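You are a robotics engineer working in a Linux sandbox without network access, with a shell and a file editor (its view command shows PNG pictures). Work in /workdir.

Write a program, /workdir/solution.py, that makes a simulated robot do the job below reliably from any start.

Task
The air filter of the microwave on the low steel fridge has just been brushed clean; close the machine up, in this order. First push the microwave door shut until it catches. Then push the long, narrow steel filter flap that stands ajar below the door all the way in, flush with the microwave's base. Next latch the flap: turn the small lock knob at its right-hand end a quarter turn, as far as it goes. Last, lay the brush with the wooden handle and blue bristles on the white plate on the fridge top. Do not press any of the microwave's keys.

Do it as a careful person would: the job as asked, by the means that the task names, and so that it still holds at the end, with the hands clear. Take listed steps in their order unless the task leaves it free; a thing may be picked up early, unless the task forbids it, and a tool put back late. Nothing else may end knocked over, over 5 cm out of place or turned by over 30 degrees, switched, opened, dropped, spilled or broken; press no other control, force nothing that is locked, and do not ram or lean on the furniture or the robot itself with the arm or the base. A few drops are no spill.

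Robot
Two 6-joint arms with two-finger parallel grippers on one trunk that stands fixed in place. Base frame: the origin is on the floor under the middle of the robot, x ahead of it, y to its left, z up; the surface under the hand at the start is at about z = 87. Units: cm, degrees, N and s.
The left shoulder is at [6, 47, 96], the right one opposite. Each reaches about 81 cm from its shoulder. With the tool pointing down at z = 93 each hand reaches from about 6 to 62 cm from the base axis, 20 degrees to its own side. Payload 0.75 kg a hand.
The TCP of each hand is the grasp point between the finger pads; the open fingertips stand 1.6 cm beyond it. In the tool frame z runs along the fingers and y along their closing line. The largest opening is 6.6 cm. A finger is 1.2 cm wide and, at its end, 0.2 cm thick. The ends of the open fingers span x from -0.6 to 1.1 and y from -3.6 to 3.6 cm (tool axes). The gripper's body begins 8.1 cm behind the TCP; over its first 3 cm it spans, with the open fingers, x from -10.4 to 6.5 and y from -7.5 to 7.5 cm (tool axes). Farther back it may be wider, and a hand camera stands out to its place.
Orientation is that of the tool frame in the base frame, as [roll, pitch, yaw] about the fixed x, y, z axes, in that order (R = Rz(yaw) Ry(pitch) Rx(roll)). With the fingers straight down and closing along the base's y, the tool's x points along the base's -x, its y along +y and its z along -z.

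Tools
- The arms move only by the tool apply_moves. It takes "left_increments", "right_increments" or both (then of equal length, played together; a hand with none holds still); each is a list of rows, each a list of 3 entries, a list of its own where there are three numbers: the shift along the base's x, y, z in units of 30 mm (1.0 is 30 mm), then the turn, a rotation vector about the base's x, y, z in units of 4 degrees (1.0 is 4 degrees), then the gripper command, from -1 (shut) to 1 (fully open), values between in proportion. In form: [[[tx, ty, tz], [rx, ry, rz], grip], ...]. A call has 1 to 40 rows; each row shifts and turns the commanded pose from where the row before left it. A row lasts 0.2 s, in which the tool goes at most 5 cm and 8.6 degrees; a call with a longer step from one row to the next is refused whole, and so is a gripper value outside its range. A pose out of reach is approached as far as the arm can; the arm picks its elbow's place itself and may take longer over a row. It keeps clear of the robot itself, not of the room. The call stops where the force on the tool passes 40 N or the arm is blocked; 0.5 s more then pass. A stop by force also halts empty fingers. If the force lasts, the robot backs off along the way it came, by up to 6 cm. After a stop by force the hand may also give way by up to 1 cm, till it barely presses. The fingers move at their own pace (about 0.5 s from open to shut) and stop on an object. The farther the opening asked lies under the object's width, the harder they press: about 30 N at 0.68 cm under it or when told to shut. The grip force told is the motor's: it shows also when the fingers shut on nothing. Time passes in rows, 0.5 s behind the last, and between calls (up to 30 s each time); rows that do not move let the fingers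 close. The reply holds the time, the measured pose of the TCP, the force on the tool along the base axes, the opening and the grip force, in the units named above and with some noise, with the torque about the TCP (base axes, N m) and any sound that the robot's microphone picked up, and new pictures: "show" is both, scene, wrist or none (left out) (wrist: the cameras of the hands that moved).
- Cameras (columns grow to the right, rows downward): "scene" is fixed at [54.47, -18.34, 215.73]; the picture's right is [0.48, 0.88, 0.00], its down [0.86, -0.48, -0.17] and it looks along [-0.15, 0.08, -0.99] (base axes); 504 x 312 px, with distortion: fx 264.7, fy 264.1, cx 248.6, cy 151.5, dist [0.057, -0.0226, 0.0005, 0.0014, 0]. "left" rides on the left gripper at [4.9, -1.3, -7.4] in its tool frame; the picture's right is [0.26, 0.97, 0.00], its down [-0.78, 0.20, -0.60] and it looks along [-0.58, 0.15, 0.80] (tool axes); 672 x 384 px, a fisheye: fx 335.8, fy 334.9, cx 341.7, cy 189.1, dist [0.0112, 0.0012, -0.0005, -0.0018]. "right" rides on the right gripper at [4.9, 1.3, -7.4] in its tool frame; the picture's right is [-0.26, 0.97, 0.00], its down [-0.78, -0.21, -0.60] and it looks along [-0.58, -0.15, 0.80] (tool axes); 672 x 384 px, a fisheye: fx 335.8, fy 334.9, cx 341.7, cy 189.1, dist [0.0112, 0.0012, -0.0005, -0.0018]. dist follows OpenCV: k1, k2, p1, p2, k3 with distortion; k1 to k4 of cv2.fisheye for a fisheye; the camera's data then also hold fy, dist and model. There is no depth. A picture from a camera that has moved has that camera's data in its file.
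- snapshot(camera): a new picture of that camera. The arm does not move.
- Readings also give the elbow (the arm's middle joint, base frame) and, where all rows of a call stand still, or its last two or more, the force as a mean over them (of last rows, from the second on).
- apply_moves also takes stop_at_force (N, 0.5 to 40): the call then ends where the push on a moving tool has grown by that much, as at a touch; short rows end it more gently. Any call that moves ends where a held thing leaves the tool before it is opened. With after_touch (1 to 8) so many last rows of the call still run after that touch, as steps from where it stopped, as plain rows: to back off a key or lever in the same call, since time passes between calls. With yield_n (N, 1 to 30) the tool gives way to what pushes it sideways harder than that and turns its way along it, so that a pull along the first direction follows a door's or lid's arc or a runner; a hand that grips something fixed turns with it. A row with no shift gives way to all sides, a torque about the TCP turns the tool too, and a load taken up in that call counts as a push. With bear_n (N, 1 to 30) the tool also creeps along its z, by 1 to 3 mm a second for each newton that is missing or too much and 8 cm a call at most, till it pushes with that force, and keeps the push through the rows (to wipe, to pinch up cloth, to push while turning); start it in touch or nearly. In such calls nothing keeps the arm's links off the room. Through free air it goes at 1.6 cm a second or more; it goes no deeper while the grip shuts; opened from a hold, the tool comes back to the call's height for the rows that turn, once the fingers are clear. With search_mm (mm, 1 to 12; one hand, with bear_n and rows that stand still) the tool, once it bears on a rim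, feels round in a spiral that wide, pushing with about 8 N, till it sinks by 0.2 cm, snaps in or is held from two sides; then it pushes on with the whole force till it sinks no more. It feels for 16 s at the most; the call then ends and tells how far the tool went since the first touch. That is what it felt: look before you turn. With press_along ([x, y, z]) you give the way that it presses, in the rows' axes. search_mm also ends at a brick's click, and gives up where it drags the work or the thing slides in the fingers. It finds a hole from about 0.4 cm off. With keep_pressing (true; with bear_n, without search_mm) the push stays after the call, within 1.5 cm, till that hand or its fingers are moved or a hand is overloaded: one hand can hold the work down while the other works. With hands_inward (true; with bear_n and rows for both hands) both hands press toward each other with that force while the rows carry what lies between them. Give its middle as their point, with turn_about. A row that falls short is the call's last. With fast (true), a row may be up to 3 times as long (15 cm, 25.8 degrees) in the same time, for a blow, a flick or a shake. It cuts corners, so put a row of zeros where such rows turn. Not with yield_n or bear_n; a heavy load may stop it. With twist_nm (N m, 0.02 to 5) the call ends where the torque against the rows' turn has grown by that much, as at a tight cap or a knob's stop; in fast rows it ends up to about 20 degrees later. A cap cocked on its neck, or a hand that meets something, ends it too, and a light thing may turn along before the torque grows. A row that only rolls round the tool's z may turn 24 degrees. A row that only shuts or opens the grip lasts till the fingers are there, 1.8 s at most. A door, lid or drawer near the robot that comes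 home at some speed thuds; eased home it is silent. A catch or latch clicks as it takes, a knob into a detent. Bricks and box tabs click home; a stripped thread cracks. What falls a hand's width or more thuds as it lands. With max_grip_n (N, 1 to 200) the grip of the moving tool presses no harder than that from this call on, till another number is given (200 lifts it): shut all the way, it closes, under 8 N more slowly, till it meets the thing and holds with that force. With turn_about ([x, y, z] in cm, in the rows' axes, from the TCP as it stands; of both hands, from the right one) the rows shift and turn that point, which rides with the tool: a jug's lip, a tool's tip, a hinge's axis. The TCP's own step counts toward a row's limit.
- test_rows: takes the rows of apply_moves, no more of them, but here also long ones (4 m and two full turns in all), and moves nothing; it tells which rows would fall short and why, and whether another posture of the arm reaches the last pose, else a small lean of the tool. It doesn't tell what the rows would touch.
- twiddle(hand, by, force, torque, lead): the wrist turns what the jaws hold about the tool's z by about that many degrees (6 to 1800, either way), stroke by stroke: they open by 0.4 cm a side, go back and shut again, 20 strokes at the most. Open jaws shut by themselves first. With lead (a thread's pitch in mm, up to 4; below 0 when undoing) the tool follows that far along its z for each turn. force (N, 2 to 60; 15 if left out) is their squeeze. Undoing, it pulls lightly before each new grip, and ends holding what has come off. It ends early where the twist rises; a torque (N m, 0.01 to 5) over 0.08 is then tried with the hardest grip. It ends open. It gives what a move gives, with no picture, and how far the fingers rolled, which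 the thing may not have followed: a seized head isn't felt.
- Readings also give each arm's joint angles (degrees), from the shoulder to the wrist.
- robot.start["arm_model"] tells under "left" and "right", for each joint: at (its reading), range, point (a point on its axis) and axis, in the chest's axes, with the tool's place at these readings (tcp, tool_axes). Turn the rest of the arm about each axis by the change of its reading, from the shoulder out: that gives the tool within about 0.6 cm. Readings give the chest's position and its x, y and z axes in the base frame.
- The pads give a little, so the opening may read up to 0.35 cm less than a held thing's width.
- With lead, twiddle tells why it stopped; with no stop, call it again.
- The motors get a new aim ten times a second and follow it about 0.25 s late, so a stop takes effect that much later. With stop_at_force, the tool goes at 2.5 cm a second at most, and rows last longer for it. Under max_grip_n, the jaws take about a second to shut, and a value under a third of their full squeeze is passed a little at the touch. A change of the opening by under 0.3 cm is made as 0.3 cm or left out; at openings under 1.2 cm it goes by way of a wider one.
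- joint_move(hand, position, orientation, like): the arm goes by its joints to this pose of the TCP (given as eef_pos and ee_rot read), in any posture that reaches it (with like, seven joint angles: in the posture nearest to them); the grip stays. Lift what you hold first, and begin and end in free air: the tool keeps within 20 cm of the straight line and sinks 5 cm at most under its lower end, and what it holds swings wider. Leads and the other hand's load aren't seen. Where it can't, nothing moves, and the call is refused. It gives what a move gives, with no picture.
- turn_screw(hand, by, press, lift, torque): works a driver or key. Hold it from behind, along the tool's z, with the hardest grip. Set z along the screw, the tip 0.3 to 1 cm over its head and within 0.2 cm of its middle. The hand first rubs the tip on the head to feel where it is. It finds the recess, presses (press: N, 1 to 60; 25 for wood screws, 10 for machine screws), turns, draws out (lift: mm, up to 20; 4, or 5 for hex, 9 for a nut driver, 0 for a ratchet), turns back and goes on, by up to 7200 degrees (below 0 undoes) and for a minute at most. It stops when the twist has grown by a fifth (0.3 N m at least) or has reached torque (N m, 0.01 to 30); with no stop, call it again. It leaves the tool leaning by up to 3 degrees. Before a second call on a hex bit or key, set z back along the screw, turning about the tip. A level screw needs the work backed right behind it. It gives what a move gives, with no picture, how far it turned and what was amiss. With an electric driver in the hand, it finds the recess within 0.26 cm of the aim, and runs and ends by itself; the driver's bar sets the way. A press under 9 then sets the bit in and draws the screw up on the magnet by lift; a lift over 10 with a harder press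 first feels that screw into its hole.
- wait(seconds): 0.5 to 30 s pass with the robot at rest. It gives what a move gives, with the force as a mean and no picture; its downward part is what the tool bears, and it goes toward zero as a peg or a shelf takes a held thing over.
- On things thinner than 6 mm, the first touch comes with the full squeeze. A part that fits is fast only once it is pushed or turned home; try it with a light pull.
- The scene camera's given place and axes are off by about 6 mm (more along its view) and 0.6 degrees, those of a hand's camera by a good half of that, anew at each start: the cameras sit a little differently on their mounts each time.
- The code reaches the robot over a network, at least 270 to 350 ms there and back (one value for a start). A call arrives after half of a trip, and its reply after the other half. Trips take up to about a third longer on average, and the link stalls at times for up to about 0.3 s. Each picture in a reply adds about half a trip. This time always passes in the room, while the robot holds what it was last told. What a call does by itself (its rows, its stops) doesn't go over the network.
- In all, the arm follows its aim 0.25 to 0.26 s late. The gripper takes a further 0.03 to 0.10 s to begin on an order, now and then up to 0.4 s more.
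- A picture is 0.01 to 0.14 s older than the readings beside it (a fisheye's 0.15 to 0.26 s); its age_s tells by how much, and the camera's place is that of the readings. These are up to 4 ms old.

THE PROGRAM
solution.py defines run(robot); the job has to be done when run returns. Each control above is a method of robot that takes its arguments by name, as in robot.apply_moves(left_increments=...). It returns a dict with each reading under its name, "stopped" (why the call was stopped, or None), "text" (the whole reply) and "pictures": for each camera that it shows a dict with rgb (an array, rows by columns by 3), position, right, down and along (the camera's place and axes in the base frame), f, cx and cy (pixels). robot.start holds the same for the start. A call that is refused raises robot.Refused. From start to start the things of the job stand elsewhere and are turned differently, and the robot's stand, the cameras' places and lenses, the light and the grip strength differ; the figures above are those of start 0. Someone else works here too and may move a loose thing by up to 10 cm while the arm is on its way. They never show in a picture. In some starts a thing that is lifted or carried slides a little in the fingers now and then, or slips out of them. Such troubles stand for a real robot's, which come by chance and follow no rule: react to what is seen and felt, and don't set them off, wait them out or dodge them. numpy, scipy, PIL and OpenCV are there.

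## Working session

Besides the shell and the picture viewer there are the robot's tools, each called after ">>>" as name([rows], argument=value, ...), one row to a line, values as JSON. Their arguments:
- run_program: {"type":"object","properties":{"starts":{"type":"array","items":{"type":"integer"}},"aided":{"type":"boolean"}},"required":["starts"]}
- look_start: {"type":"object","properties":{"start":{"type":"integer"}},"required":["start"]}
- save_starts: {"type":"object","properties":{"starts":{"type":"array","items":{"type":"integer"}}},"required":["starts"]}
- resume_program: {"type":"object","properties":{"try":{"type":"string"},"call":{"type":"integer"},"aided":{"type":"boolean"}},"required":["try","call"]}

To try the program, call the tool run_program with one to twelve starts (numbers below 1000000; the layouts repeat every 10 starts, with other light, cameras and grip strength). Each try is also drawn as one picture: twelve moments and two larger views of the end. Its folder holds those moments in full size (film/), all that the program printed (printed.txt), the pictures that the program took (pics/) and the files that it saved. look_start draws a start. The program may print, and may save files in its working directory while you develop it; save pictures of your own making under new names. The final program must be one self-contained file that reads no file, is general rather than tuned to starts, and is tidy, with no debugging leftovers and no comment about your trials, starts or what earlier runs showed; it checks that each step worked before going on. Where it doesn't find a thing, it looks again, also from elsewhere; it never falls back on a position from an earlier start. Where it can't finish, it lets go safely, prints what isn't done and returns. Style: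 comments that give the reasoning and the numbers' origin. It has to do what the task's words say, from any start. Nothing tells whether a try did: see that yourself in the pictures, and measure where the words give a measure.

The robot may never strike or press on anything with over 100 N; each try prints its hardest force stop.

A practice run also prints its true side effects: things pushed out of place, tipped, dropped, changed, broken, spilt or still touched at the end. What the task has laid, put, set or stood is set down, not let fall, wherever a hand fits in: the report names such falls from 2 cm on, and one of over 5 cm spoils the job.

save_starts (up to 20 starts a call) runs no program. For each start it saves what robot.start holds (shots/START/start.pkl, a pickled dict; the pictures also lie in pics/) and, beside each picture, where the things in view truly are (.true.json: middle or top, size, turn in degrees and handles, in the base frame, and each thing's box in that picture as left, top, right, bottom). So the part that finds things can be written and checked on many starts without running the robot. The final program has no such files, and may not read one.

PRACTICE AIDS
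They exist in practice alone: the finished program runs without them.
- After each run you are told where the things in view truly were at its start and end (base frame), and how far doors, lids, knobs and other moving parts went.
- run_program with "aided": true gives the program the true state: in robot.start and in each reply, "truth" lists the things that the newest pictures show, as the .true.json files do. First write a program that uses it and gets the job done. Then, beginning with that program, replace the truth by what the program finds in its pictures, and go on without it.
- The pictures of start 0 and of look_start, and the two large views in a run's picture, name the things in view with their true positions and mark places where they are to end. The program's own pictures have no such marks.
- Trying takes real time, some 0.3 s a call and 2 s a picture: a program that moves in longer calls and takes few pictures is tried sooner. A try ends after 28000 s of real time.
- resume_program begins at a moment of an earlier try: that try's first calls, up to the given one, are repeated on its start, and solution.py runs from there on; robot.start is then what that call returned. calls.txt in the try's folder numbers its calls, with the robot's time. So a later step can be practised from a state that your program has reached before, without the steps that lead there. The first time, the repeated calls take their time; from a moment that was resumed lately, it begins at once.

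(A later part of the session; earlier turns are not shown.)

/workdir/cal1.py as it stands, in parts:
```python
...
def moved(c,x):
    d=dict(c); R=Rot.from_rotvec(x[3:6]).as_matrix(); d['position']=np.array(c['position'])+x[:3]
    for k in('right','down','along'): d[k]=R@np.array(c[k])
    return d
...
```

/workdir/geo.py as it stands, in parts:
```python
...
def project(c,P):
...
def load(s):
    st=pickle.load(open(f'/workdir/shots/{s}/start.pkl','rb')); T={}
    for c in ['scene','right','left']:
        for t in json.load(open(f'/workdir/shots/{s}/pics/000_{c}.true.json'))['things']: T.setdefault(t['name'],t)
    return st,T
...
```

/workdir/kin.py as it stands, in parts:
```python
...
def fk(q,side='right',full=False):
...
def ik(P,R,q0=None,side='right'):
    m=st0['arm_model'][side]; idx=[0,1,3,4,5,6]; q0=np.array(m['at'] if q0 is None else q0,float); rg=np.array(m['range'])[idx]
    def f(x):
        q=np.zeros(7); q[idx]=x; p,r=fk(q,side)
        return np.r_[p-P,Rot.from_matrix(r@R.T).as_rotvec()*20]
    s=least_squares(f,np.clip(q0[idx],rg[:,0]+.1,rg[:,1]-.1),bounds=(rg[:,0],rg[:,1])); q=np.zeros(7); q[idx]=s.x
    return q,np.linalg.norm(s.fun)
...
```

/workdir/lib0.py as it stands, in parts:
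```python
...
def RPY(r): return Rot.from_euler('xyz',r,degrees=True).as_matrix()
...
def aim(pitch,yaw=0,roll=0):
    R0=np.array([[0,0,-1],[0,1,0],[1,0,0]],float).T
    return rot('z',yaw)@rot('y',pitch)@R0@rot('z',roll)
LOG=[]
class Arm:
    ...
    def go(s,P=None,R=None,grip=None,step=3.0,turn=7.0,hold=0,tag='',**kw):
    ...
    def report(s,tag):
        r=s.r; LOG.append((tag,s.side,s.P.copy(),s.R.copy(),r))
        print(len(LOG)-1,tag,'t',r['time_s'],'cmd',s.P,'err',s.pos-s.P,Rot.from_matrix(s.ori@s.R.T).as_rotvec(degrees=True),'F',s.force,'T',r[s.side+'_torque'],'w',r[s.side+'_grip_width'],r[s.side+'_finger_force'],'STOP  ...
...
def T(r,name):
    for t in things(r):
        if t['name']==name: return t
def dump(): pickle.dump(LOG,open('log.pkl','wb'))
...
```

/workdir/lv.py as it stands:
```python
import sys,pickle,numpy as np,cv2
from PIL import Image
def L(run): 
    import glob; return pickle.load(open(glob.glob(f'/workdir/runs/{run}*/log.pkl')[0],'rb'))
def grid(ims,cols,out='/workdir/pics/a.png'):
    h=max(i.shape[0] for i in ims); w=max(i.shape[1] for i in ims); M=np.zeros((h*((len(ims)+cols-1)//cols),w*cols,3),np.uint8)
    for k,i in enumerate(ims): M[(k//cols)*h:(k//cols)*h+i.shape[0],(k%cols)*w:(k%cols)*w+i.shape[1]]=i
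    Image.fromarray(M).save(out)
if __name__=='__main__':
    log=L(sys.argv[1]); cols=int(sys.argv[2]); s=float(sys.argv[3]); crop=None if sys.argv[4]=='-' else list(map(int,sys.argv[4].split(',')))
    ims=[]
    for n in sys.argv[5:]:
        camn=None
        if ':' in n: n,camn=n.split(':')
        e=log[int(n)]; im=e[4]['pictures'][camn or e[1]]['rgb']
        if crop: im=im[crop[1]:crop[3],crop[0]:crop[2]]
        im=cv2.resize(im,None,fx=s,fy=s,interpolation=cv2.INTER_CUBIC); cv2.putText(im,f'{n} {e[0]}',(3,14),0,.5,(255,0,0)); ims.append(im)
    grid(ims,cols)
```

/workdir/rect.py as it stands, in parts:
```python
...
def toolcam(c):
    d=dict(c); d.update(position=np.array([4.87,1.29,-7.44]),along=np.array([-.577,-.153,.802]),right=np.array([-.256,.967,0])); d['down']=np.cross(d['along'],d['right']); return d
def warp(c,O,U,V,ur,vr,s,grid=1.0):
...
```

View /workdir/pics/a.png

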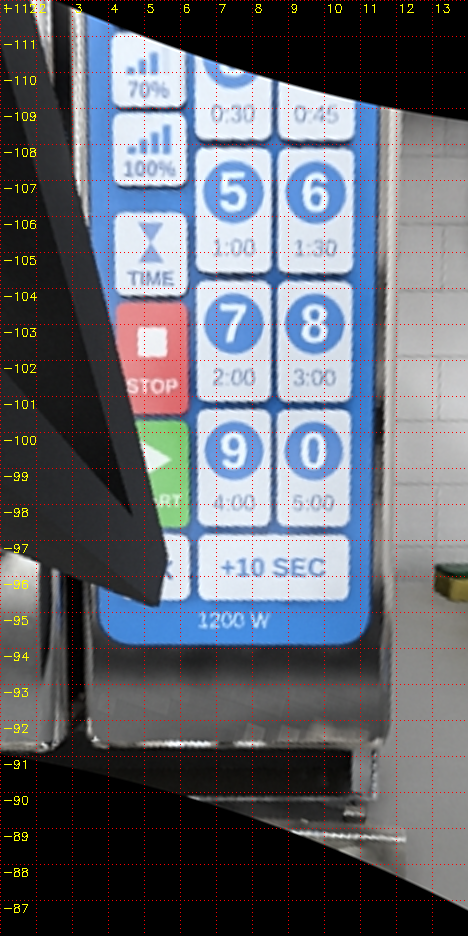

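View /workdir/pics/b.png

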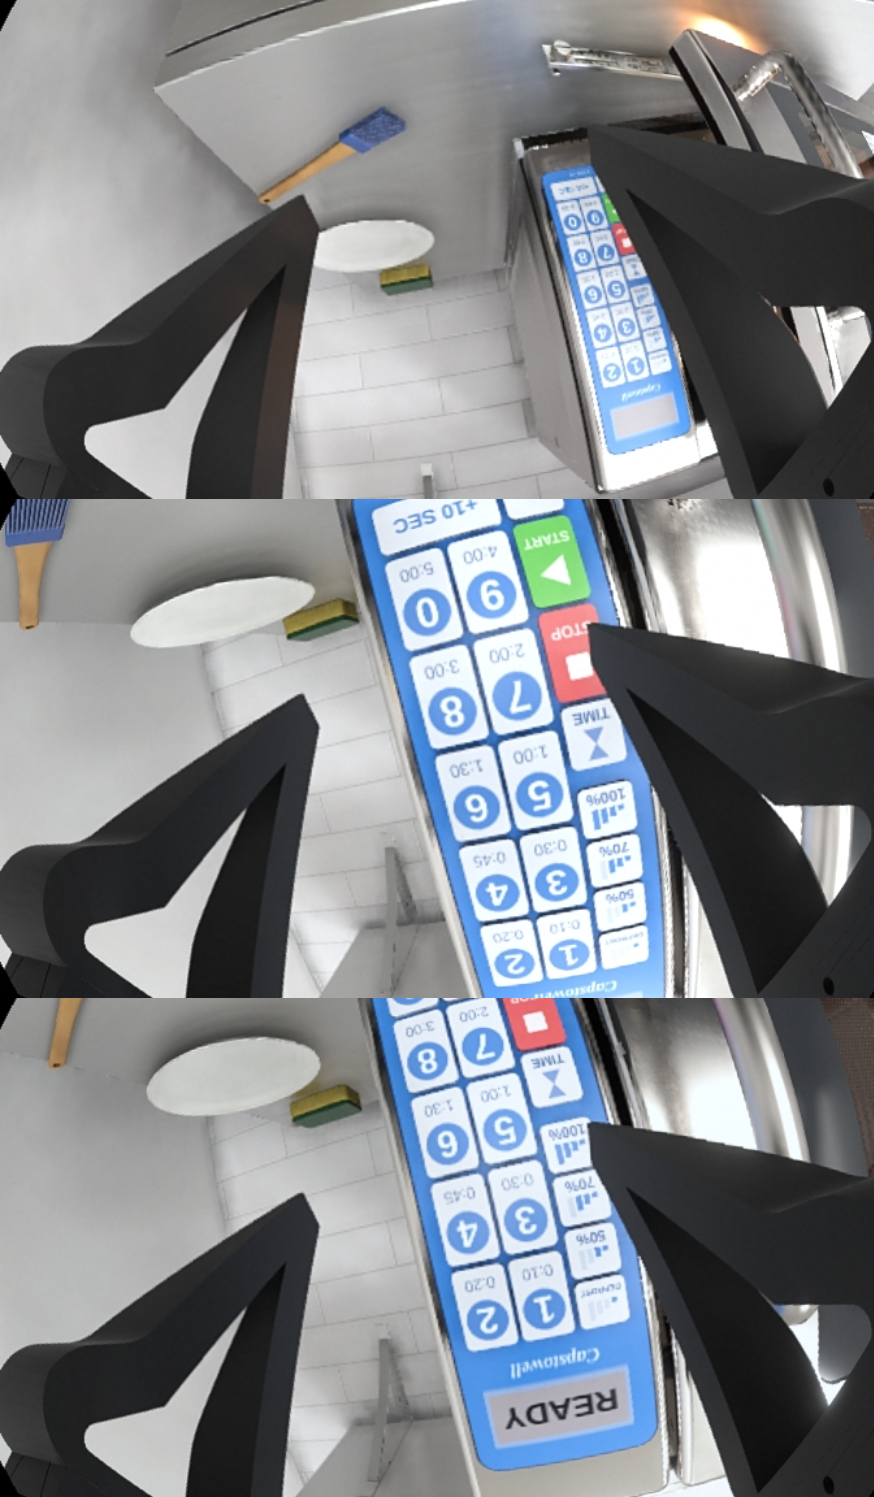

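```bash
cd /workdir; cat > kp.py <<'E'
from cal1 import *
# keypad frame: x into the machine from the key faces, y left from the knob axis, z up from the fridge top
ROWS=[12.0,15.53,19.06,22.59,26.12]
KEYS=[(y,z,2.03,3.28,'digit') for z in ROWS for y in(1.3,3.55)]+[(2.425,9.2,4.28,1.8,'plain'),(5.8,9.2,2.03,1.8,'plain'),(5.8,15.1,2.03,3.05,'plain'),(5.8,17.9,2.03,2.25,'plain')]+[(5.8,z,2.03,1.8,'plain') for z in(20.7,22.73,24.77,26.8)]
S=16
def template():
    k=4*S; im=np.zeros((int(24*k),int(10*k)),np.uint8)
    px=lambda y,z:(int(round((8.5-y)*k+1.5)),int(round((30-z)*k+1.5)))
    for y,z,w,h,kind in KEYS:
        cv2.rectangle(im,px(y+w/2,z+h/2),px(y-w/2,z-h/2),255,-1)
        if kind=='digit': cv2.circle(im,px(y,z+.45),int(.84*k),40,-1); cv2.ellipse(im,px(y,z+.45),(int(.3*k),int(.45*k)),0,0,360,190,-1)
    return cv2.GaussianBlur(cv2.resize(im,None,fx=.25,fy=.25,interpolation=cv2.INTER_AREA).astype(np.float32),(0,0),1.0)
TPL=template()
def flat(c,O,chan=0):
    v,u=np.mgrid[:24*S,:10*S]; P=np.stack([0*u,8.5-u/S,30-v/S],-1).reshape(-1,3)+O
    p=project(c,P).reshape(24*S,10*S,2).astype(np.float32)
    return cv2.remap(c['rgb'].astype(np.float32),p[...,0],p[...,1],cv2.INTER_LINEAR)
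def match(c,O,reach):
    im=flat(c,O); red=np.pad(im[...,0],S,mode='edge'); dark=np.pad(im.max(2)<60,S); out=[]; m=int(reach*S)
    for y,z,w,h,kind in KEYS:
        u0,u1=int(round((8.5-y-w/2-.2)*S)),int(round((8.5-y+w/2+.2)*S))+1; v0,v1=int(round((30-z-h/2-.2)*S)),int(round((30-z+h/2+.2)*S))+1
        r=cv2.matchTemplate(red[v0-m+S:v1+m+S,u0-m+S:u1+m+S],TPL[v0:v1,u0:u1],cv2.TM_CCOEFF_NORMED)
        j,i=np.unravel_index(r.argmax(),r.shape)
        if r[j,i]<.6 or not(0<i<2*m and 0<j<2*m) or dark[v0+j-m+S:v1+j-m+S,u0+i-m+S:u1+i-m+S].mean()>.04: continue
        du=i-m+(r[j,i-1]-r[j,i+1])/(2*(r[j,i-1]-2*r[j,i]+r[j,i+1])); dv=j-m+(r[j-1,i]-r[j+1,i])/(2*(r[j-1,i]-2*r[j,i]+r[j+1,i]))
        out.append((O+[0,y,z],project(c,O+[0,y-du/S,z-dv/S])[0],r[j,i],(y,z,-du/S,-dv/S)))
    return out
def fit(c0,O,x0,w=.1):
    x=np.array(x0,float)
    for reach in(.9,.6,.3,.3):
        m=match(moved(c0,x),O,reach)
        if len(m)<3: return None
        P=np.array([a[0] for a in m]); uv=np.array([a[1] for a in m])
        s=least_squares(lambda x:np.r_[(project(moved(c0,x),P)-uv).ravel(),x[:3]*w,np.degrees(x[3:])*w/3],x,loss='soft_l1',f_scale=.5); x=s.x
    J=s.jac; cov=np.linalg.inv(J.T@J)*.25**2
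    return x,len(m),np.sqrt(np.mean(s.fun[:-6]**2)),cov,m
if __name__=='__main__':
    res={}; OUT={}
    for run,O,x0 in[('002',[53.9,-11,87],[1.49,-.74,-1.24,.048,-.037,-.047]),('004',[53.9,-11,87],[1.49,-.74,-1.24,.048,-.037,-.047]),('003',[48.9,-11,87],None)]:
        O=np.array(O)
        for n,e in enumerate(L(run)):
            if 'right' not in e[4]['pictures']: continue
            c=e[4]['pictures']['right']; best=None
            tip=np.array(e[4]['right_eef_pos'])+RPY(e[4]['right_ee_rot'])@[.5,0,1.5]
            starts=[x0] if x0 is not None else []
            rng=np.random.default_rng(0)
            for k in range(25):
                w=np.radians(rng.normal(size=3)*2.5); starts.append(np.r_[rng.normal(size=3)*.5+np.cross(w,np.array(c['position'])-tip),w])
            for s in starts:
                r=fit(c,O,s)
                if r and r[2]<1 and(best is None or r[1]>best[1]): best=r
                if best and best[1]>=12: break
            if best:
                x=best[0]; t=np.array(c['position'])+x[:3]+Rot.from_rotvec(x[3:]).apply(tip-c['position'])
                print(run,n,e[0],'n',best[1],'rms %.2f'%best[2],'tip err',t-tip,'rot',np.degrees(x[3:]),'sd',np.degrees(np.sqrt(np.diag(best[3])[3:])))
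                OUT[run,n]=moved(c,x)
                if best[1]>8:
                    for a in best[4]: res.setdefault(a[3][:2],[]).append(a[3][2:]+(a[2],))
    for k,v in res.items(): print(k,len(v),np.round(np.mean(v,0),3))
    pickle.dump(OUT,open('cams.pkl','wb'))
E
time python3 kp.py
```

```text
002 2 b n 11 rms 0.20 tip err [-0.6  -0.51  0.07] rot [ 1.81  2.25 -6.94] sd [0.17 0.48 0.73]
002 3 c n 5 rms 0.16 tip err [ 1.02 -0.9  -0.13] rot [ 2.17  1.61 -3.11] sd [0.23 0.78 1.25]
002 4 d n 4 rms 0.04 tip err [ 1.18 -1.57  0.33] rot [1.75 3.59 1.09] sd [0.35 1.78 1.52]
002 7 g n 10 rms 0.66 tip err [ 1.43 -0.26  2.19] rot [ 1.46  5.55 -7.14] sd [0.18 0.41 1.45]
002 8 h n 6 rms 0.06 tip err [ 1.54 -0.36  1.55] rot [ 2.15  3.17 -4.97] sd [0.39 1.49 1.79]
004 0 look n 8 rms 0.06 tip err [ 0.76 -0.09  3.29] rot [ 1.29  5.47 -4.9 ] sd [0.38 1.09 1.39]
004 15 view n 9 rms 0.25 tip err [ 1.17 -1.13 -0.68] rot [ 2.72  0.62 -2.58] sd [0.07 0.37 0.48]
004 16 view n 16 rms 0.40 tip err [ 0.97 -1.17 -0.62] rot [ 2.94  2.37 -2.79] sd [0.05 0.15 0.3 ]
004 17 view n 13 rms 0.36 tip err [ 1.01 -0.85 -0.39] rot [ 2.68  3.21 -3.09] sd [0.06 0.3  0.57]
004 22 view n 3 rms 0.02 tip err [ 0.91 -1.19 -0.26] rot [ 1.77  3.38 -1.41] sd [0.41 3.28 1.38]
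004 23 view n 4 rms 0.01 tip err [ 1.15 -1.03 -0.4 ] rot [ 2.53  1.77 -4.  ] sd [0.13 0.81 1.  ]
003 0 look n 8 rms 0.16 tip err [ 0.8  -0.35 -0.25] rot [-0.56  3.91 -4.41] sd [0.24 0.68 0.81]
003 21 k45 0 5 n 3 rms 0.02 tip err [ 0.87 -1.3   0.  ] rot [-0.99  1.58  0.53] sd [0.47 2.84 1.73]
(1.3, 12.0) 3 [-0.    0.01  0.91]
(3.55, 12.0) 3 [0.   0.02 0.9 ]
(1.3, 15.53) 5 [-0.02 -0.01  0.92]
(3.55, 15.53) 5 [-0.  -0.   0.9]
(1.3, 19.06) 5 [-0.02  0.    0.9 ]
(3.55, 19.06) 5 [-0.    0.    0.91]
(2.425, 9.2) 2 [-0.   -0.02  0.91]
(5.8, 9.2) 2 [0.04 0.03 0.8 ]
(5.8, 15.1) 3 [0.03 0.05 0.73]
(5.8, 17.9) 4 [0.03 0.01 0.87]
(5.8, 20.7) 4 [ 0.01 -0.04  0.79]
(1.3, 22.59) 3 [-0.02  0.01  0.92]
(3.55, 22.59) 3 [-0.   -0.01  0.91]
(1.3, 26.12) 3 [-0.01  0.    0.92]
(3.55, 26.12) 3 [ 0.   -0.02  0.91]
(5.8, 22.73) 2 [ 0.02 -0.01  0.84]
(5.8, 24.77) 2 [ 0.01 -0.01  0.88]
(5.8, 26.8) 2 [0.01 0.01 0.92]
real	0m20.147s
user	0m37.333s
sys	0m2.542s
```

```bash
cd /workdir; cat > e4.py <<'E'
def run(robot):
    a=Arm(robot,'right'); l=Arm(robot,'left')
    a.go([24,-20,112],aim(50,10),tag='look')
    l.go(l.P+[-9,0,0],tag='back')
    l.go([17,14,104],aim(35,-90),tag='l')
    a.go([30,-10,112],aim(0,20),grip=0,tag='a'); l.go(tag='side',show='wrist')
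    a.go([30,-10,112],aim(0,20,80),tag='a'); l.go(tag='top',show='wrist')
    a.go([22,-6,112],aim(0,80,0),tag='a'); l.go(tag='front',show='wrist')
    a.go([24,-10,104],aim(90,0,0),tag='a'); l.go(tag='down',show='wrist')
    dump()
E
cat lib0.py e4.py > solution.py
```

```text
(no output)
```

>>> run_program(starts=[15])

```text
start 15: the program ran to its end; ended at 24 s after 11 calls; force stops 0; side effects: none; picture: runs/005_start15/film.png
truly, at the start (base frame, cm): microwave door middle [47.5, 20.7, 107.2], turned to 20.0 degrees (shut 0.0, open 105.0); air filter flap middle [49.8, 15.0, 88.6], turned to 15.0 degrees (shut 0.0, open 60.0); filter lock knob middle [42.8, -9.1, 88.7], turned to 90.0 degrees (shut 0.0, open 90.0); pastry brush middle [53.6, -33.1, 87.6], turned 117.0 degrees; side plate middle [76.4, -34.0, 88.0], turned 179.0 degrees; number two key middle [54.0, -9.7, 113.1], slid to -0.0 (shut 0.0, open 0.2); number four key middle [54.0, -9.7, 109.6], slid to -0.0 (shut 0.0, open 0.2); number one key middle [54.0, -7.5, 113.1], slid to -0.0 (shut 0.0, open 0.2); number three key middle [54.0, -7.5, 109.6], slid to -0.0 (shut 0.0, open 0.2); number six key middle [54.0, -9.7, 106.1], slid to -0.0 (shut 0.0, open 0.2); number five key middle [54.0, -7.5, 106.1], slid to -0.0 (shut 0.0, open 0.2); number eight key middle [54.0, -9.7, 102.5], slid to -0.0 (shut 0.0, open 0.2); number seven key middle [54.0, -7.5, 102.5], slid to -0.0 (shut 0.0, open 0.2); number zero key middle [54.0, -9.7, 99.0], slid to -0.0 (shut 0.0, open 0.2); number nine key middle [54.0, -7.5, 99.0], slid to -0.0 (shut 0.0, open 0.2); ten more seconds key middle [54.0, -8.6, 96.2], slid to -0.0 (shut 0.0, open 0.2)
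truly, at the end (base frame, cm): microwave door middle [47.5, 20.7, 107.2], turned to 20.0 degrees (shut 0.0, open 105.0); air filter flap middle [49.8, 15.0, 88.6], turned to 15.0 degrees (shut 0.0, open 60.0); filter lock knob middle [42.8, -9.1, 88.7], turned to 90.0 degrees (shut 0.0, open 90.0); pastry brush middle [53.6, -33.1, 87.6], turned 117.0 degrees; side plate middle [76.4, -34.0, 88.0], turned 179.0 degrees; number eight key middle [54.0, -9.7, 102.5], slid to -0.0 (shut 0.0, open 0.2); number six key middle [54.0, -9.7, 106.1], slid to -0.0 (shut 0.0, open 0.2); number seven key middle [54.0, -7.5, 102.5], slid to -0.0 (shut 0.0, open 0.2); number five key middle [54.0, -7.5, 106.1], slid to -0.0 (shut 0.0, open 0.2); number zero key middle [54.0, -9.7, 99.0], slid to -0.0 (shut 0.0, open 0.2); number four key middle [54.0, -9.7, 109.6], slid to -0.0 (shut 0.0, open 0.2); time key middle [54.0, -5.2, 104.9], slid to -0.0 (shut 0.0, open 0.2); number nine key middle [54.0, -7.5, 99.0], slid to -0.0 (shut 0.0, open 0.2); number three key middle [54.0, -7.5, 109.6], slid to -0.0 (shut 0.0, open 0.2); stop key middle [54.0, -5.2, 102.1], slid to -0.0 (shut 0.0, open 0.2); full power key middle [54.0, -5.2, 107.7], slid to -0.0 (shut 0.0, open 0.2)
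truly, parts that move: microwave door turns from 0 (shut) to 105 (open) degrees: 20 at the start, 20 to 20 on the way, 20 at the end; air filter flap turns from 0 (shut) to 60 (open) degrees: 15 at the start, 15 to 15 on the way, 15 at the end; filter lock knob turns from 0 (shut) to 90 (open) degrees: 90 at the start, 90 to 90 on the way, 90 at the end; number two key slides from 0 (shut) to 2 (open) mm: -0 at the start, -0 to -0 on the way, -0 at the end; number four key slides from 0 (shut) to 2 (open) mm: -0 at the start, -0 to -0 on the way, -0 at the end; number one key slides from 0 (shut) to 2 (open) mm: -0 at the start, -0 to -0 on the way, -0 at the end; number three key slides from 0 (shut) to 2 (open) mm: -0 at the start, -0 to -0 on the way, -0 at the end; number six key slides from 0 (shut) to 2 (open) mm: -0 at the start, -0 to -0 on the way, -0 at the end
0 look t 1.9 cmd [ 24. -20. 112.] err [-0.04  0.2  -0.23] [-0.73  0.58  0.09] F [ 2.1 12.4  6.1] T [-0.28, 0.15, -0.17] w 6.6 0.0   []
1 back t 3.3 cmd [ 21.    47.01 115.99] err [ 0.33 -0.02  0.25] [-0.2 -0.   0.1] F [9.2 1.2 8.8] T [0.05, -0.32, 0.01] w 6.6 0.1   []
2 l t 7.1 cmd [ 17.  14. 104.] err [-0.11  0.31  0.31] [-0.3  0.  -0.1] F [1.6 2.6 5.4] T [0.18, 0.11, -0.26] w 6.6 0.2   []
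3 a t 9.5 cmd [ 30. -10. 112.] err [-0.32 -0.15  0.49] [0.13 0.15 1.  ] F [-0.5  2.4  7.2] T [-0.06, 0.25, 0.26] w 3.3 0.1   []
4 side t 10.6 cmd [ 17.  14. 104.] err [-0.14  0.22  0.16] [-0.3   0.11 -0.06] F [2.5 1.4 5.9] T [0.21, 0.13, -0.3] w 6.6 0.1   []
5 a t 13.3 cmd [ 30. -10. 112.] err [-0.11 -0.21  0.18] [-24.97  -9.46   0.06] F [-1.5 -9.3 -0.9] T [-0.07, -0.05, 0.08] w 3.3 0.0   []
6 top t 14.3 cmd [ 17.  14. 104.] err [-0.17  0.25  0.08] [-0.2   0.17 -0.05] F [1.4 0.9 3.2] T [0.14, 0.06, -0.25] w 6.6 0.1   []
7 a t 17.5 cmd [ 22.  -6. 112.] err [ 2.14 -0.74 -0.67] [  6.14  -5.77 -16.27] F [ 3.6 12.7 -6.3] T [0.42, -0.05, -0.04] w 3.3 0.1   []
8 front t 18.5 cmd [ 17.  14. 104.] err [-0.19  0.24  0.01] [-0.2   0.23 -0.13] F [0.8 1.8 2.8] T [0.15, 0.04, -0.16] w 6.6 0.2   []
9 a t 22.8 cmd [ 24. -10. 104.] err [ 1.88 -1.32  0.2 ] [-17.06  -8.83   5.93] F [ -7.2 -18.1  -8.1] T [0.23, -0.19, 0.11] w 3.3 0.1   []
10 down t 23.9 cmd [ 17.  14. 104.] err [-0.22  0.25 -0.03] [-0.1   0.29 -0.11] F [0.2 2.4 2.2] T [0.09, 0.05, -0.16] w 6.6 0.1   []
```

```bash
cd /workdir; cat > t.py <<'E'
from rect import *
from lv import *
log=L('005'); ims=[]
for n in(4,6,8,10):
    r=log[n][4]; c=dict(r['pictures']['left']); c['rgb']=(255*(c['rgb']/255.)**.6).astype(np.uint8)
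    P=np.array(r['right_eef_pos']); R=RPY(r['right_ee_rot'])
    if n in(4,10): im=warp(c,P,R[:,2],R[:,0],(-24,4),(-14,10),26,2)
    elif n==6: im=warp(c,P,R[:,2],R[:,1],(-24,4),(-12,12),26,2)
    else: im=warp(c,P-8*R[:,2],R[:,1],R[:,0],(-14,14),(-14,10),26,2)
    ims.append(im)
grid(ims,2)
E
python3 t.py
```

```text
(no output)
```

View /workdir/pics/a.png

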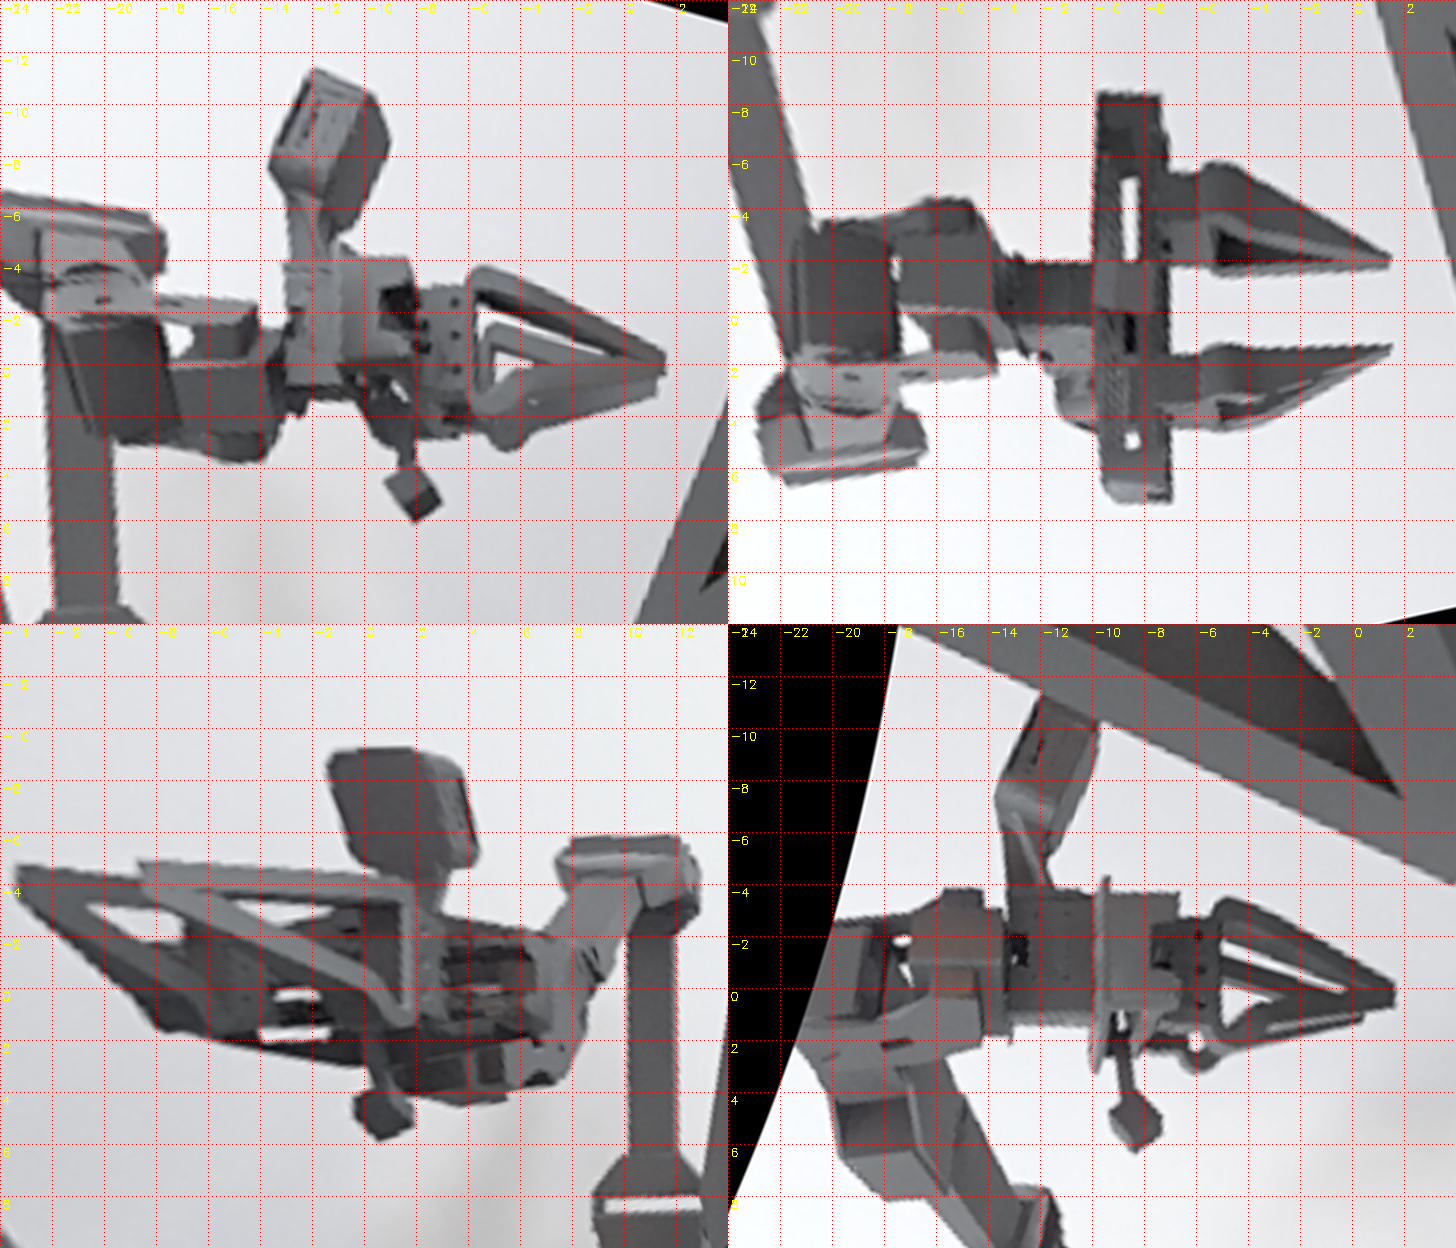

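```bash
cd /workdir; cat > t.py <<'E'
from kp import *
C=pickle.load(open('cams.pkl','rb'))
F=np.array([56.5,40.35,87]); ims=[]
def fr(a):
    R=Rot.from_euler('z',-a,degrees=True).as_matrix(); return F+R@[0,-51.3,1.6],R
base=[1.49,-.74,-1.24,.048,.04,-.05]
for key,a in[(('002',3),15),(('002',4),15),(('004',22),5.8)]:
    K,R=fr(a); c=C[key]
    ims.append(warp(c,K+R[:,0]*-.3,-R[:,1],[0,0,-1],(-7,2.5),(-2.5,2.5),64,1))
log=L('004')
for n in(20,19,21):
    e=log[n][4]; c=e['pictures']['right']; tip=np.array(e['right_eef_pos']); w=np.radians([2.7,2.5,-3]); c=moved(c,np.r_[np.array([1,-1.1,-.4])+np.cross(w,np.array(c['position'])-tip),w])
    K,R=fr(5.8); print(R.T@(c['position']-K))
    ims.append(warp(c,K,R[:,0],[0,0,-1],(-3,6.5),(-3.5,2.5),64,1))
grid([ims[0],ims[3],ims[1],ims[4],ims[2],ims[5]],2)
# mean finger picture over starts
ms=[]
for s in range(20):
    st,_=load(s); c=toolcam(st['pictures']['right']); c['rgb']=((c['rgb'].max(2)<95)*255).astype(np.uint8)[...,None].repeat(3,2); ms.append(c['rgb'])
c['rgb']=np.mean(ms,0).astype(np.uint8)
grid([warp(c,[0,-3.3,0],[1,0,0],[0,0,-1],(-3,4),(-3,3),70),warp(c,[0,3.3,0],[1,0,0],[0,0,-1],(-3,4),(-3,3),70)],2,'pics/b.png')
E
python3 t.py
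```

```text
[ -0.04 -18.09   5.76]
[ -5.21 -15.61   6.82]
[ -4.62 -15.8    5.79]
```

View /workdir/pics/a.png

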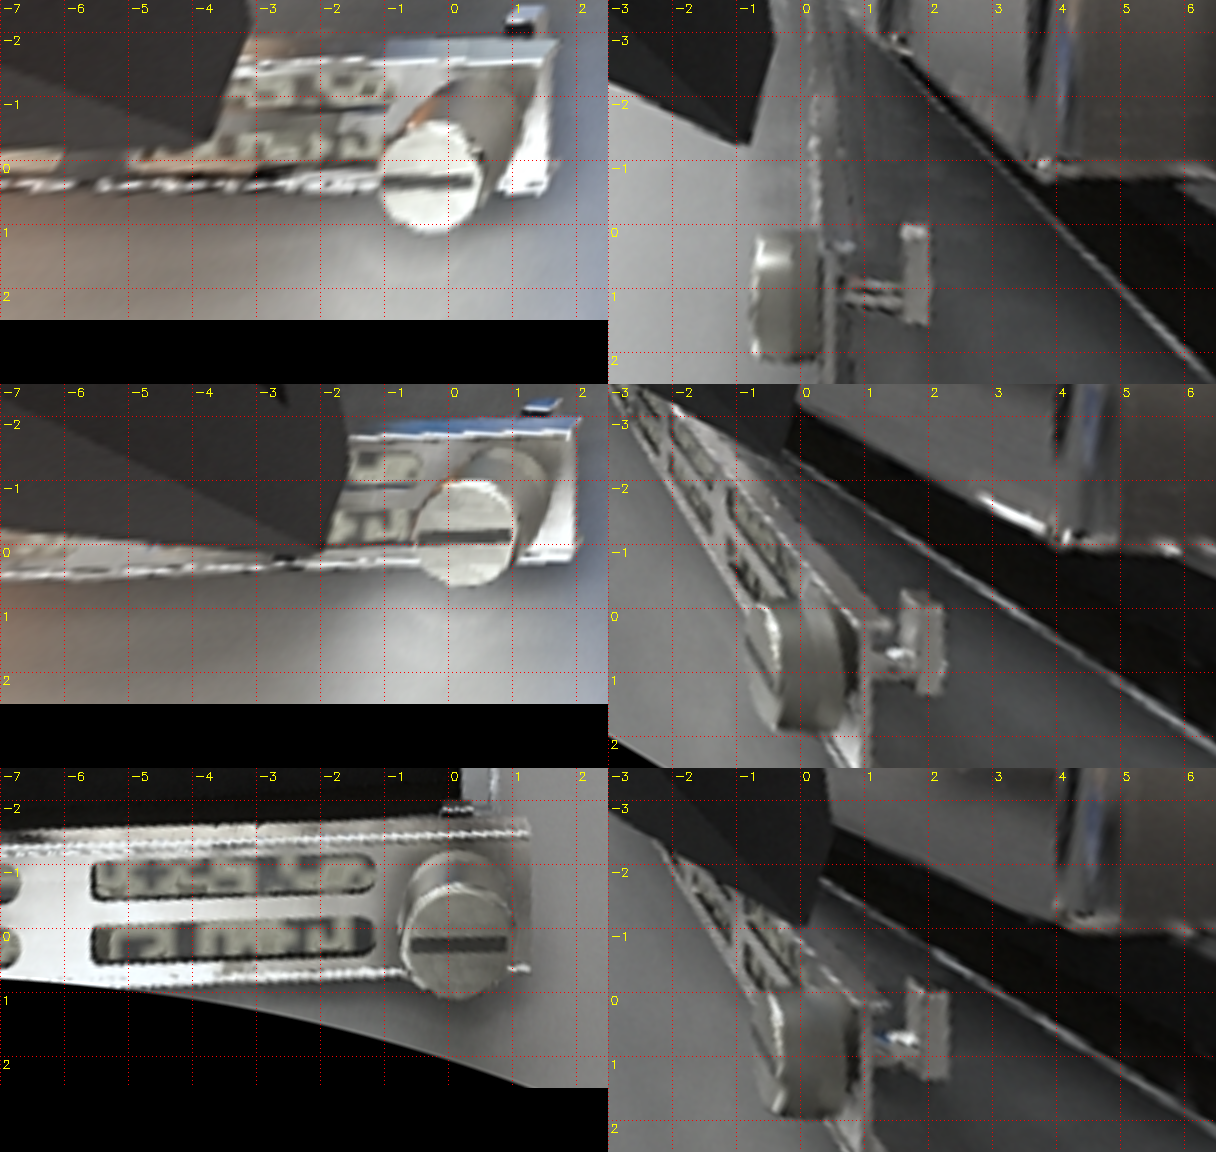

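View /workdir/pics/b.png

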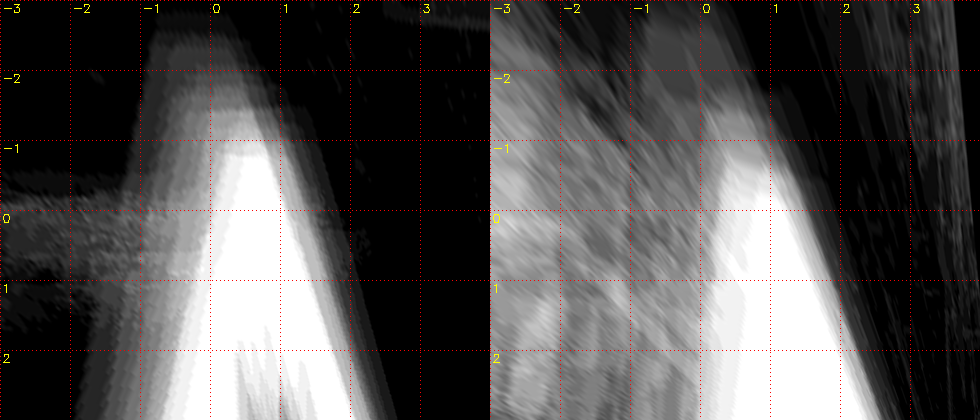

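```bash
cd /workdir; grep -o "dict_keys.*" runs/004_start5/printed.txt | cut -c300-; sed -n 5p runs/004_start5/printed.txt | cut -c1-250; cat > t.py <<'E'
import kin
from kin import *
from lv import L
np.set_printoptions(precision=2,suppress=True,linewidth=170)
for run,s in(('003',1),('004',5)):
    kin.st0=load(s)[0]; prev=None
    for n,e in enumerate(L(run)):
        if e[1]!='right': continue
        r=e[4]; q=np.array(r['right_joint angles']); P,R=fk(q); Pm=np.array(r['right_eef_pos']); Rm=RPY(r['right_ee_rot'])
        qc,_=ik(P+e[2]-Pm,e[3]@Rm.T@R,q); i=[0,1,3,4,5,6]
        if prev is not None and not(run=='003' and n>16): print(run,n,'lag',(qc-q)[i],'move',(q-prev)[i],'fk err',P-Pm)
        prev=q
E
python3 t.py
```

```text
s', 'right_elbow', "left joints allow a turn about the tool's z of", 'chest position', 'chest axes', 'heard', 'truth', 'pictures'])
4 door t 11.2 cmd [ 53.04  11.4  106.09] err [-1.92 -1.56 -0.74] [-0.12  0.86 -1.92] F [-30.6  12.7  -2. ] T [0.28, 0.05, 0.35] w 0.23 0.1  click [('door', -0.0), ('flap', 15.0), ('knob', 90.0)]
003 13 lag [-0.07  1.25 -2.44  0.98  1.08 -0.83] move [-21.1  43.9 -25.2  11.6 -29.3  -9.6] fk err [ 0.04 -0.    0.02]
003 14 lag [ 0.15  1.26 -1.89  0.99  1.18 -1.01] move [-3.4  5.6  3.4 -5.9 -9.   6.6] fk err [ 0.01  0.06 -0.  ]
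003 15 lag [-0.12  1.45 -2.76  1.17  0.96 -1.35] move [ -9.8   3.4  -5.3   4.4  -4.3 -12.1] fk err [ 0.03 -0.02 -0.01]
003 16 lag [ 0.05  1.28 -1.63  0.67  0.85 -0.71] move [ -1.1   1.9   3.  -27.2  -5.4  24.2] fk err [-0.02  0.02  0.01]
004 7 lag [-0.01  1.34 -1.96 -0.03  0.62  0.22] move [-12.6  39.1 -17.4 -11.8 -25.8   9.2] fk err [-0.07 -0.01 -0.07]
004 8 lag [-0.07  1.05 -1.08  0.5   0.86 -0.44] move [-3.2  6.8  2.2 -8.  -8.4  9.1] fk err [0.04 0.02 0.02]
004 9 lag [ 0.09  1.27 -2.84  1.13  1.41 -1.14] move [-11.7   6.   -9.3   5.9  -5.7 -15.1] fk err [ 0.01 -0.04 -0.01]
004 10 lag [-1.36 -0.78 -0.29  1.13  1.22 -0.85] move [  1.3  -5.8  15.7 -28.   -8.9  24.9] fk err [-0.02  0.03 -0.05]
004 11 lag [ 0.    1.2  -2.39  1.8   0.6  -1.68] move [-6.2  2.2 -5.4  5.  -2.3 -8.5] fk err [-0.01  0.04 -0.04]
004 12 lag [-0.    1.1  -2.13  1.2   0.49 -1.12] move [-0.9  1.  -1.9  2.2 -0.3 -2.9] fk err [ 0.01 -0.04 -0.04]
004 13 lag [0. 0. 0. 0. 0. 0.] move [-0.2  0.6 -1.1  2.5  0.  -2.6] fk err [-0.04  0.02 -0.06]
004 14 lag [ 0.33 -1.46  0.25  0.88  0.45 -0.11] move [ 7.5 -8.5  3.3 17.6 13.3 -9.7] fk err [-0.03  0.01  0.02]
004 15 lag [0.17 0.39 0.07 0.22 0.23 0.51] move [  6.5   1.   -6.9 -11.2  14.2  16. ] fk err [-0.03  0.03 -0.01]
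004 16 lag [ 0.38 -1.45  0.1   0.43  0.37  0.4 ] move [ 1.5  0.  -4.9 -8.   4.7  0.6] fk err [-0.03  0.05  0.04]
004 17 lag [ 0.04 -2.59  0.79  0.38  0.08  0.37] move [  0.9  -4.6  -8.7  13.1   7.3 -17.1] fk err [-0.03 -0.01 -0.03]
004 18 lag [ 0.01  0.82  0.7  -2.36 -0.52  2.2 ] move [-23.1  -6.   31.   32.9 -50.5 -46.8] fk err [ 0.   -0.04 -0.01]
004 19 lag [-0.07  0.79 -0.2  -0.34 -0.7  -0.43] move [ -13.     2.9   -1.2   84.3   14.  -107. ] fk err [-0.03 -0.02 -0.03]
004 20 lag [ 0.22  0.33  0.57 -0.11 -1.63 -1.53] move [ -7.8  10.  -14.1  -1.8  23.2 -14.3] fk err [-0.02  0.02  0.  ]
004 21 lag [ 0.72 -1.34  0.91 -0.45 -1.9  -0.03] move [  7.   -7.8  12.9   1.8 -22.   14. ] fk err [ 0.02 -0.01 -0.04]
004 22 lag [ 0.05  0.87 -0.55  0.56  0.04  0.49] move [  29.    10.6  -17.4 -115.4   17.8  164. ] fk err [ 0.02 -0.01 -0.01]
004 23 lag [ 0.12  0.85 -0.77  0.68  0.14 -0.08] move [  3.4   6.8 -13.7   4.6   6.7  -4.6] fk err [-0.04  0.02 -0.06]
```

```bash
cd /workdir; cat > e5.py <<'E'
def run(robot):
    a=Arm(robot,'right')
    a.report=lambda tag: LOG.append((tag,a.side,a.P.copy(),a.R.copy(),a.r))
    a.go([24,-20,110],aim(50,10),tag='look')
    a.go([40,-16,96],aim(30,0),tag='w')
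    for i in range(3): a.go(hold=8,tag='hold')
    for ax in(0,2,1):
        for s in[1]*5+[-1]*9+[1]*7:
            d=np.zeros(3); d[ax]=.3*s; a.go(a.P+d,tag=f'{ax} {s}')
    for k in range(2):
        a.go(a.P+[-3,0,3-6*k],tag='away')
        rows=[]; last=0
        for amp in(1,-.85,.7,-.55,.4,-.25,.1,0):
            rows.append([list(np.array([1,.3,1])*(amp-last)/3),[0,0,0],1]); last=amp
        a.r=robot.apply_moves(right_increments=rows); a.report('dither')
    dump()
E
cat lib0.py e5.py > solution.py
```

```text
(no output)
```

>>> run_program(starts=[15], aided=true)

```text
start 15: the program ran to its end; ended at 83 s after 72 calls; force stops 0; side effects: none; picture: runs/006_start15/film.png
truly, at the start (base frame, cm): microwave door middle [47.5, 20.7, 107.2], turned to 20.0 degrees (shut 0.0, open 105.0); air filter flap middle [49.8, 15.0, 88.6], turned to 15.0 degrees (shut 0.0, open 60.0); filter lock knob middle [42.8, -9.1, 88.7], turned to 90.0 degrees (shut 0.0, open 90.0); pastry brush middle [53.6, -33.1, 87.6], turned 117.0 degrees; side plate middle [76.4, -34.0, 88.0], turned 179.0 degrees; number two key middle [54.0, -9.7, 113.1], slid to -0.0 (shut 0.0, open 0.2); number four key middle [54.0, -9.7, 109.6], slid to -0.0 (shut 0.0, open 0.2); number one key middle [54.0, -7.5, 113.1], slid to -0.0 (shut 0.0, open 0.2); number three key middle [54.0, -7.5, 109.6], slid to -0.0 (shut 0.0, open 0.2); number six key middle [54.0, -9.7, 106.1], slid to -0.0 (shut 0.0, open 0.2); number five key middle [54.0, -7.5, 106.1], slid to -0.0 (shut 0.0, open 0.2); number eight key middle [54.0, -9.7, 102.5], slid to -0.0 (shut 0.0, open 0.2); number seven key middle [54.0, -7.5, 102.5], slid to -0.0 (shut 0.0, open 0.2); number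 zero key middle [54.0, -9.7, 99.0], slid to -0.0 (shut 0.0, open 0.2); number nine key middle [54.0, -7.5, 99.0], slid to -0.0 (shut 0.0, open 0.2); ten more seconds key middle [54.0, -8.6, 96.2], slid to -0.0 (shut 0.0, open 0.2)
truly, at the end (base frame, cm): microwave door middle [47.5, 20.7, 107.2], turned to 20.0 degrees (shut 0.0, open 105.0); air filter flap middle [49.8, 15.0, 88.6], turned to 15.0 degrees (shut 0.0, open 60.0); filter lock knob middle [42.8, -9.1, 88.7], turned to 90.0 degrees (shut 0.0, open 90.0); pastry brush middle [53.6, -33.1, 87.6], turned 117.0 degrees; side plate middle [76.4, -34.0, 88.0], turned 179.0 degrees; number zero key middle [54.0, -9.7, 99.0], slid to -0.0 (shut 0.0, open 0.2); ten more seconds key middle [54.0, -8.6, 96.2], slid to -0.0 (shut 0.0, open 0.2); number eight key middle [54.0, -9.7, 102.5], slid to -0.0 (shut 0.0, open 0.2); number seven key middle [54.0, -7.5, 102.5], slid to -0.0 (shut 0.0, open 0.2); double portion key middle [54.0, -5.2, 96.2], slid to -0.0 (shut 0.0, open 0.2); number six key middle [54.0, -9.7, 106.1], slid to -0.0 (shut 0.0, open 0.2); number five key middle [54.0, -7.5, 106.1], slid to -0.0 (shut 0.0, open 0.2); number four key middle [54.0, -9.7, 109.6], slid to -0.0 (shut 0.0, open 0.2); number three key middle [54.0, -7.5, 109.6], slid to -0.0 (shut 0.0, open 0.2); number two key middle [54.0, -9.7, 113.1], slid to -0.0 (shut 0.0, open 0.2); number one key middle [54.0, -7.5, 113.1], slid to -0.0 (shut 0.0, open 0.2)
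truly, parts that move: microwave door turns from 0 (shut) to 105 (open) degrees: 20 at the start, 20 to 20 on the way, 20 at the end; air filter flap turns from 0 (shut) to 60 (open) degrees: 15 at the start, 15 to 15 on the way, 15 at the end; filter lock knob turns from 0 (shut) to 90 (open) degrees: 90 at the start, 90 to 90 on the way, 90 at the end; number two key slides from 0 (shut) to 2 (open) mm: -0 at the start, -0 to -0 on the way, -0 at the end; number four key slides from 0 (shut) to 2 (open) mm: -0 at the start, -0 to -0 on the way, -0 at the end; number one key slides from 0 (shut) to 2 (open) mm: -0 at the start, -0 to -0 on the way, -0 at the end; number three key slides from 0 (shut) to 2 (open) mm: -0 at the start, -0 to -0 on the way, -0 at the end; number six key slides from 0 (shut) to 2 (open) mm: -0 at the start, -0 to -0 on the way, -0 at the end
```

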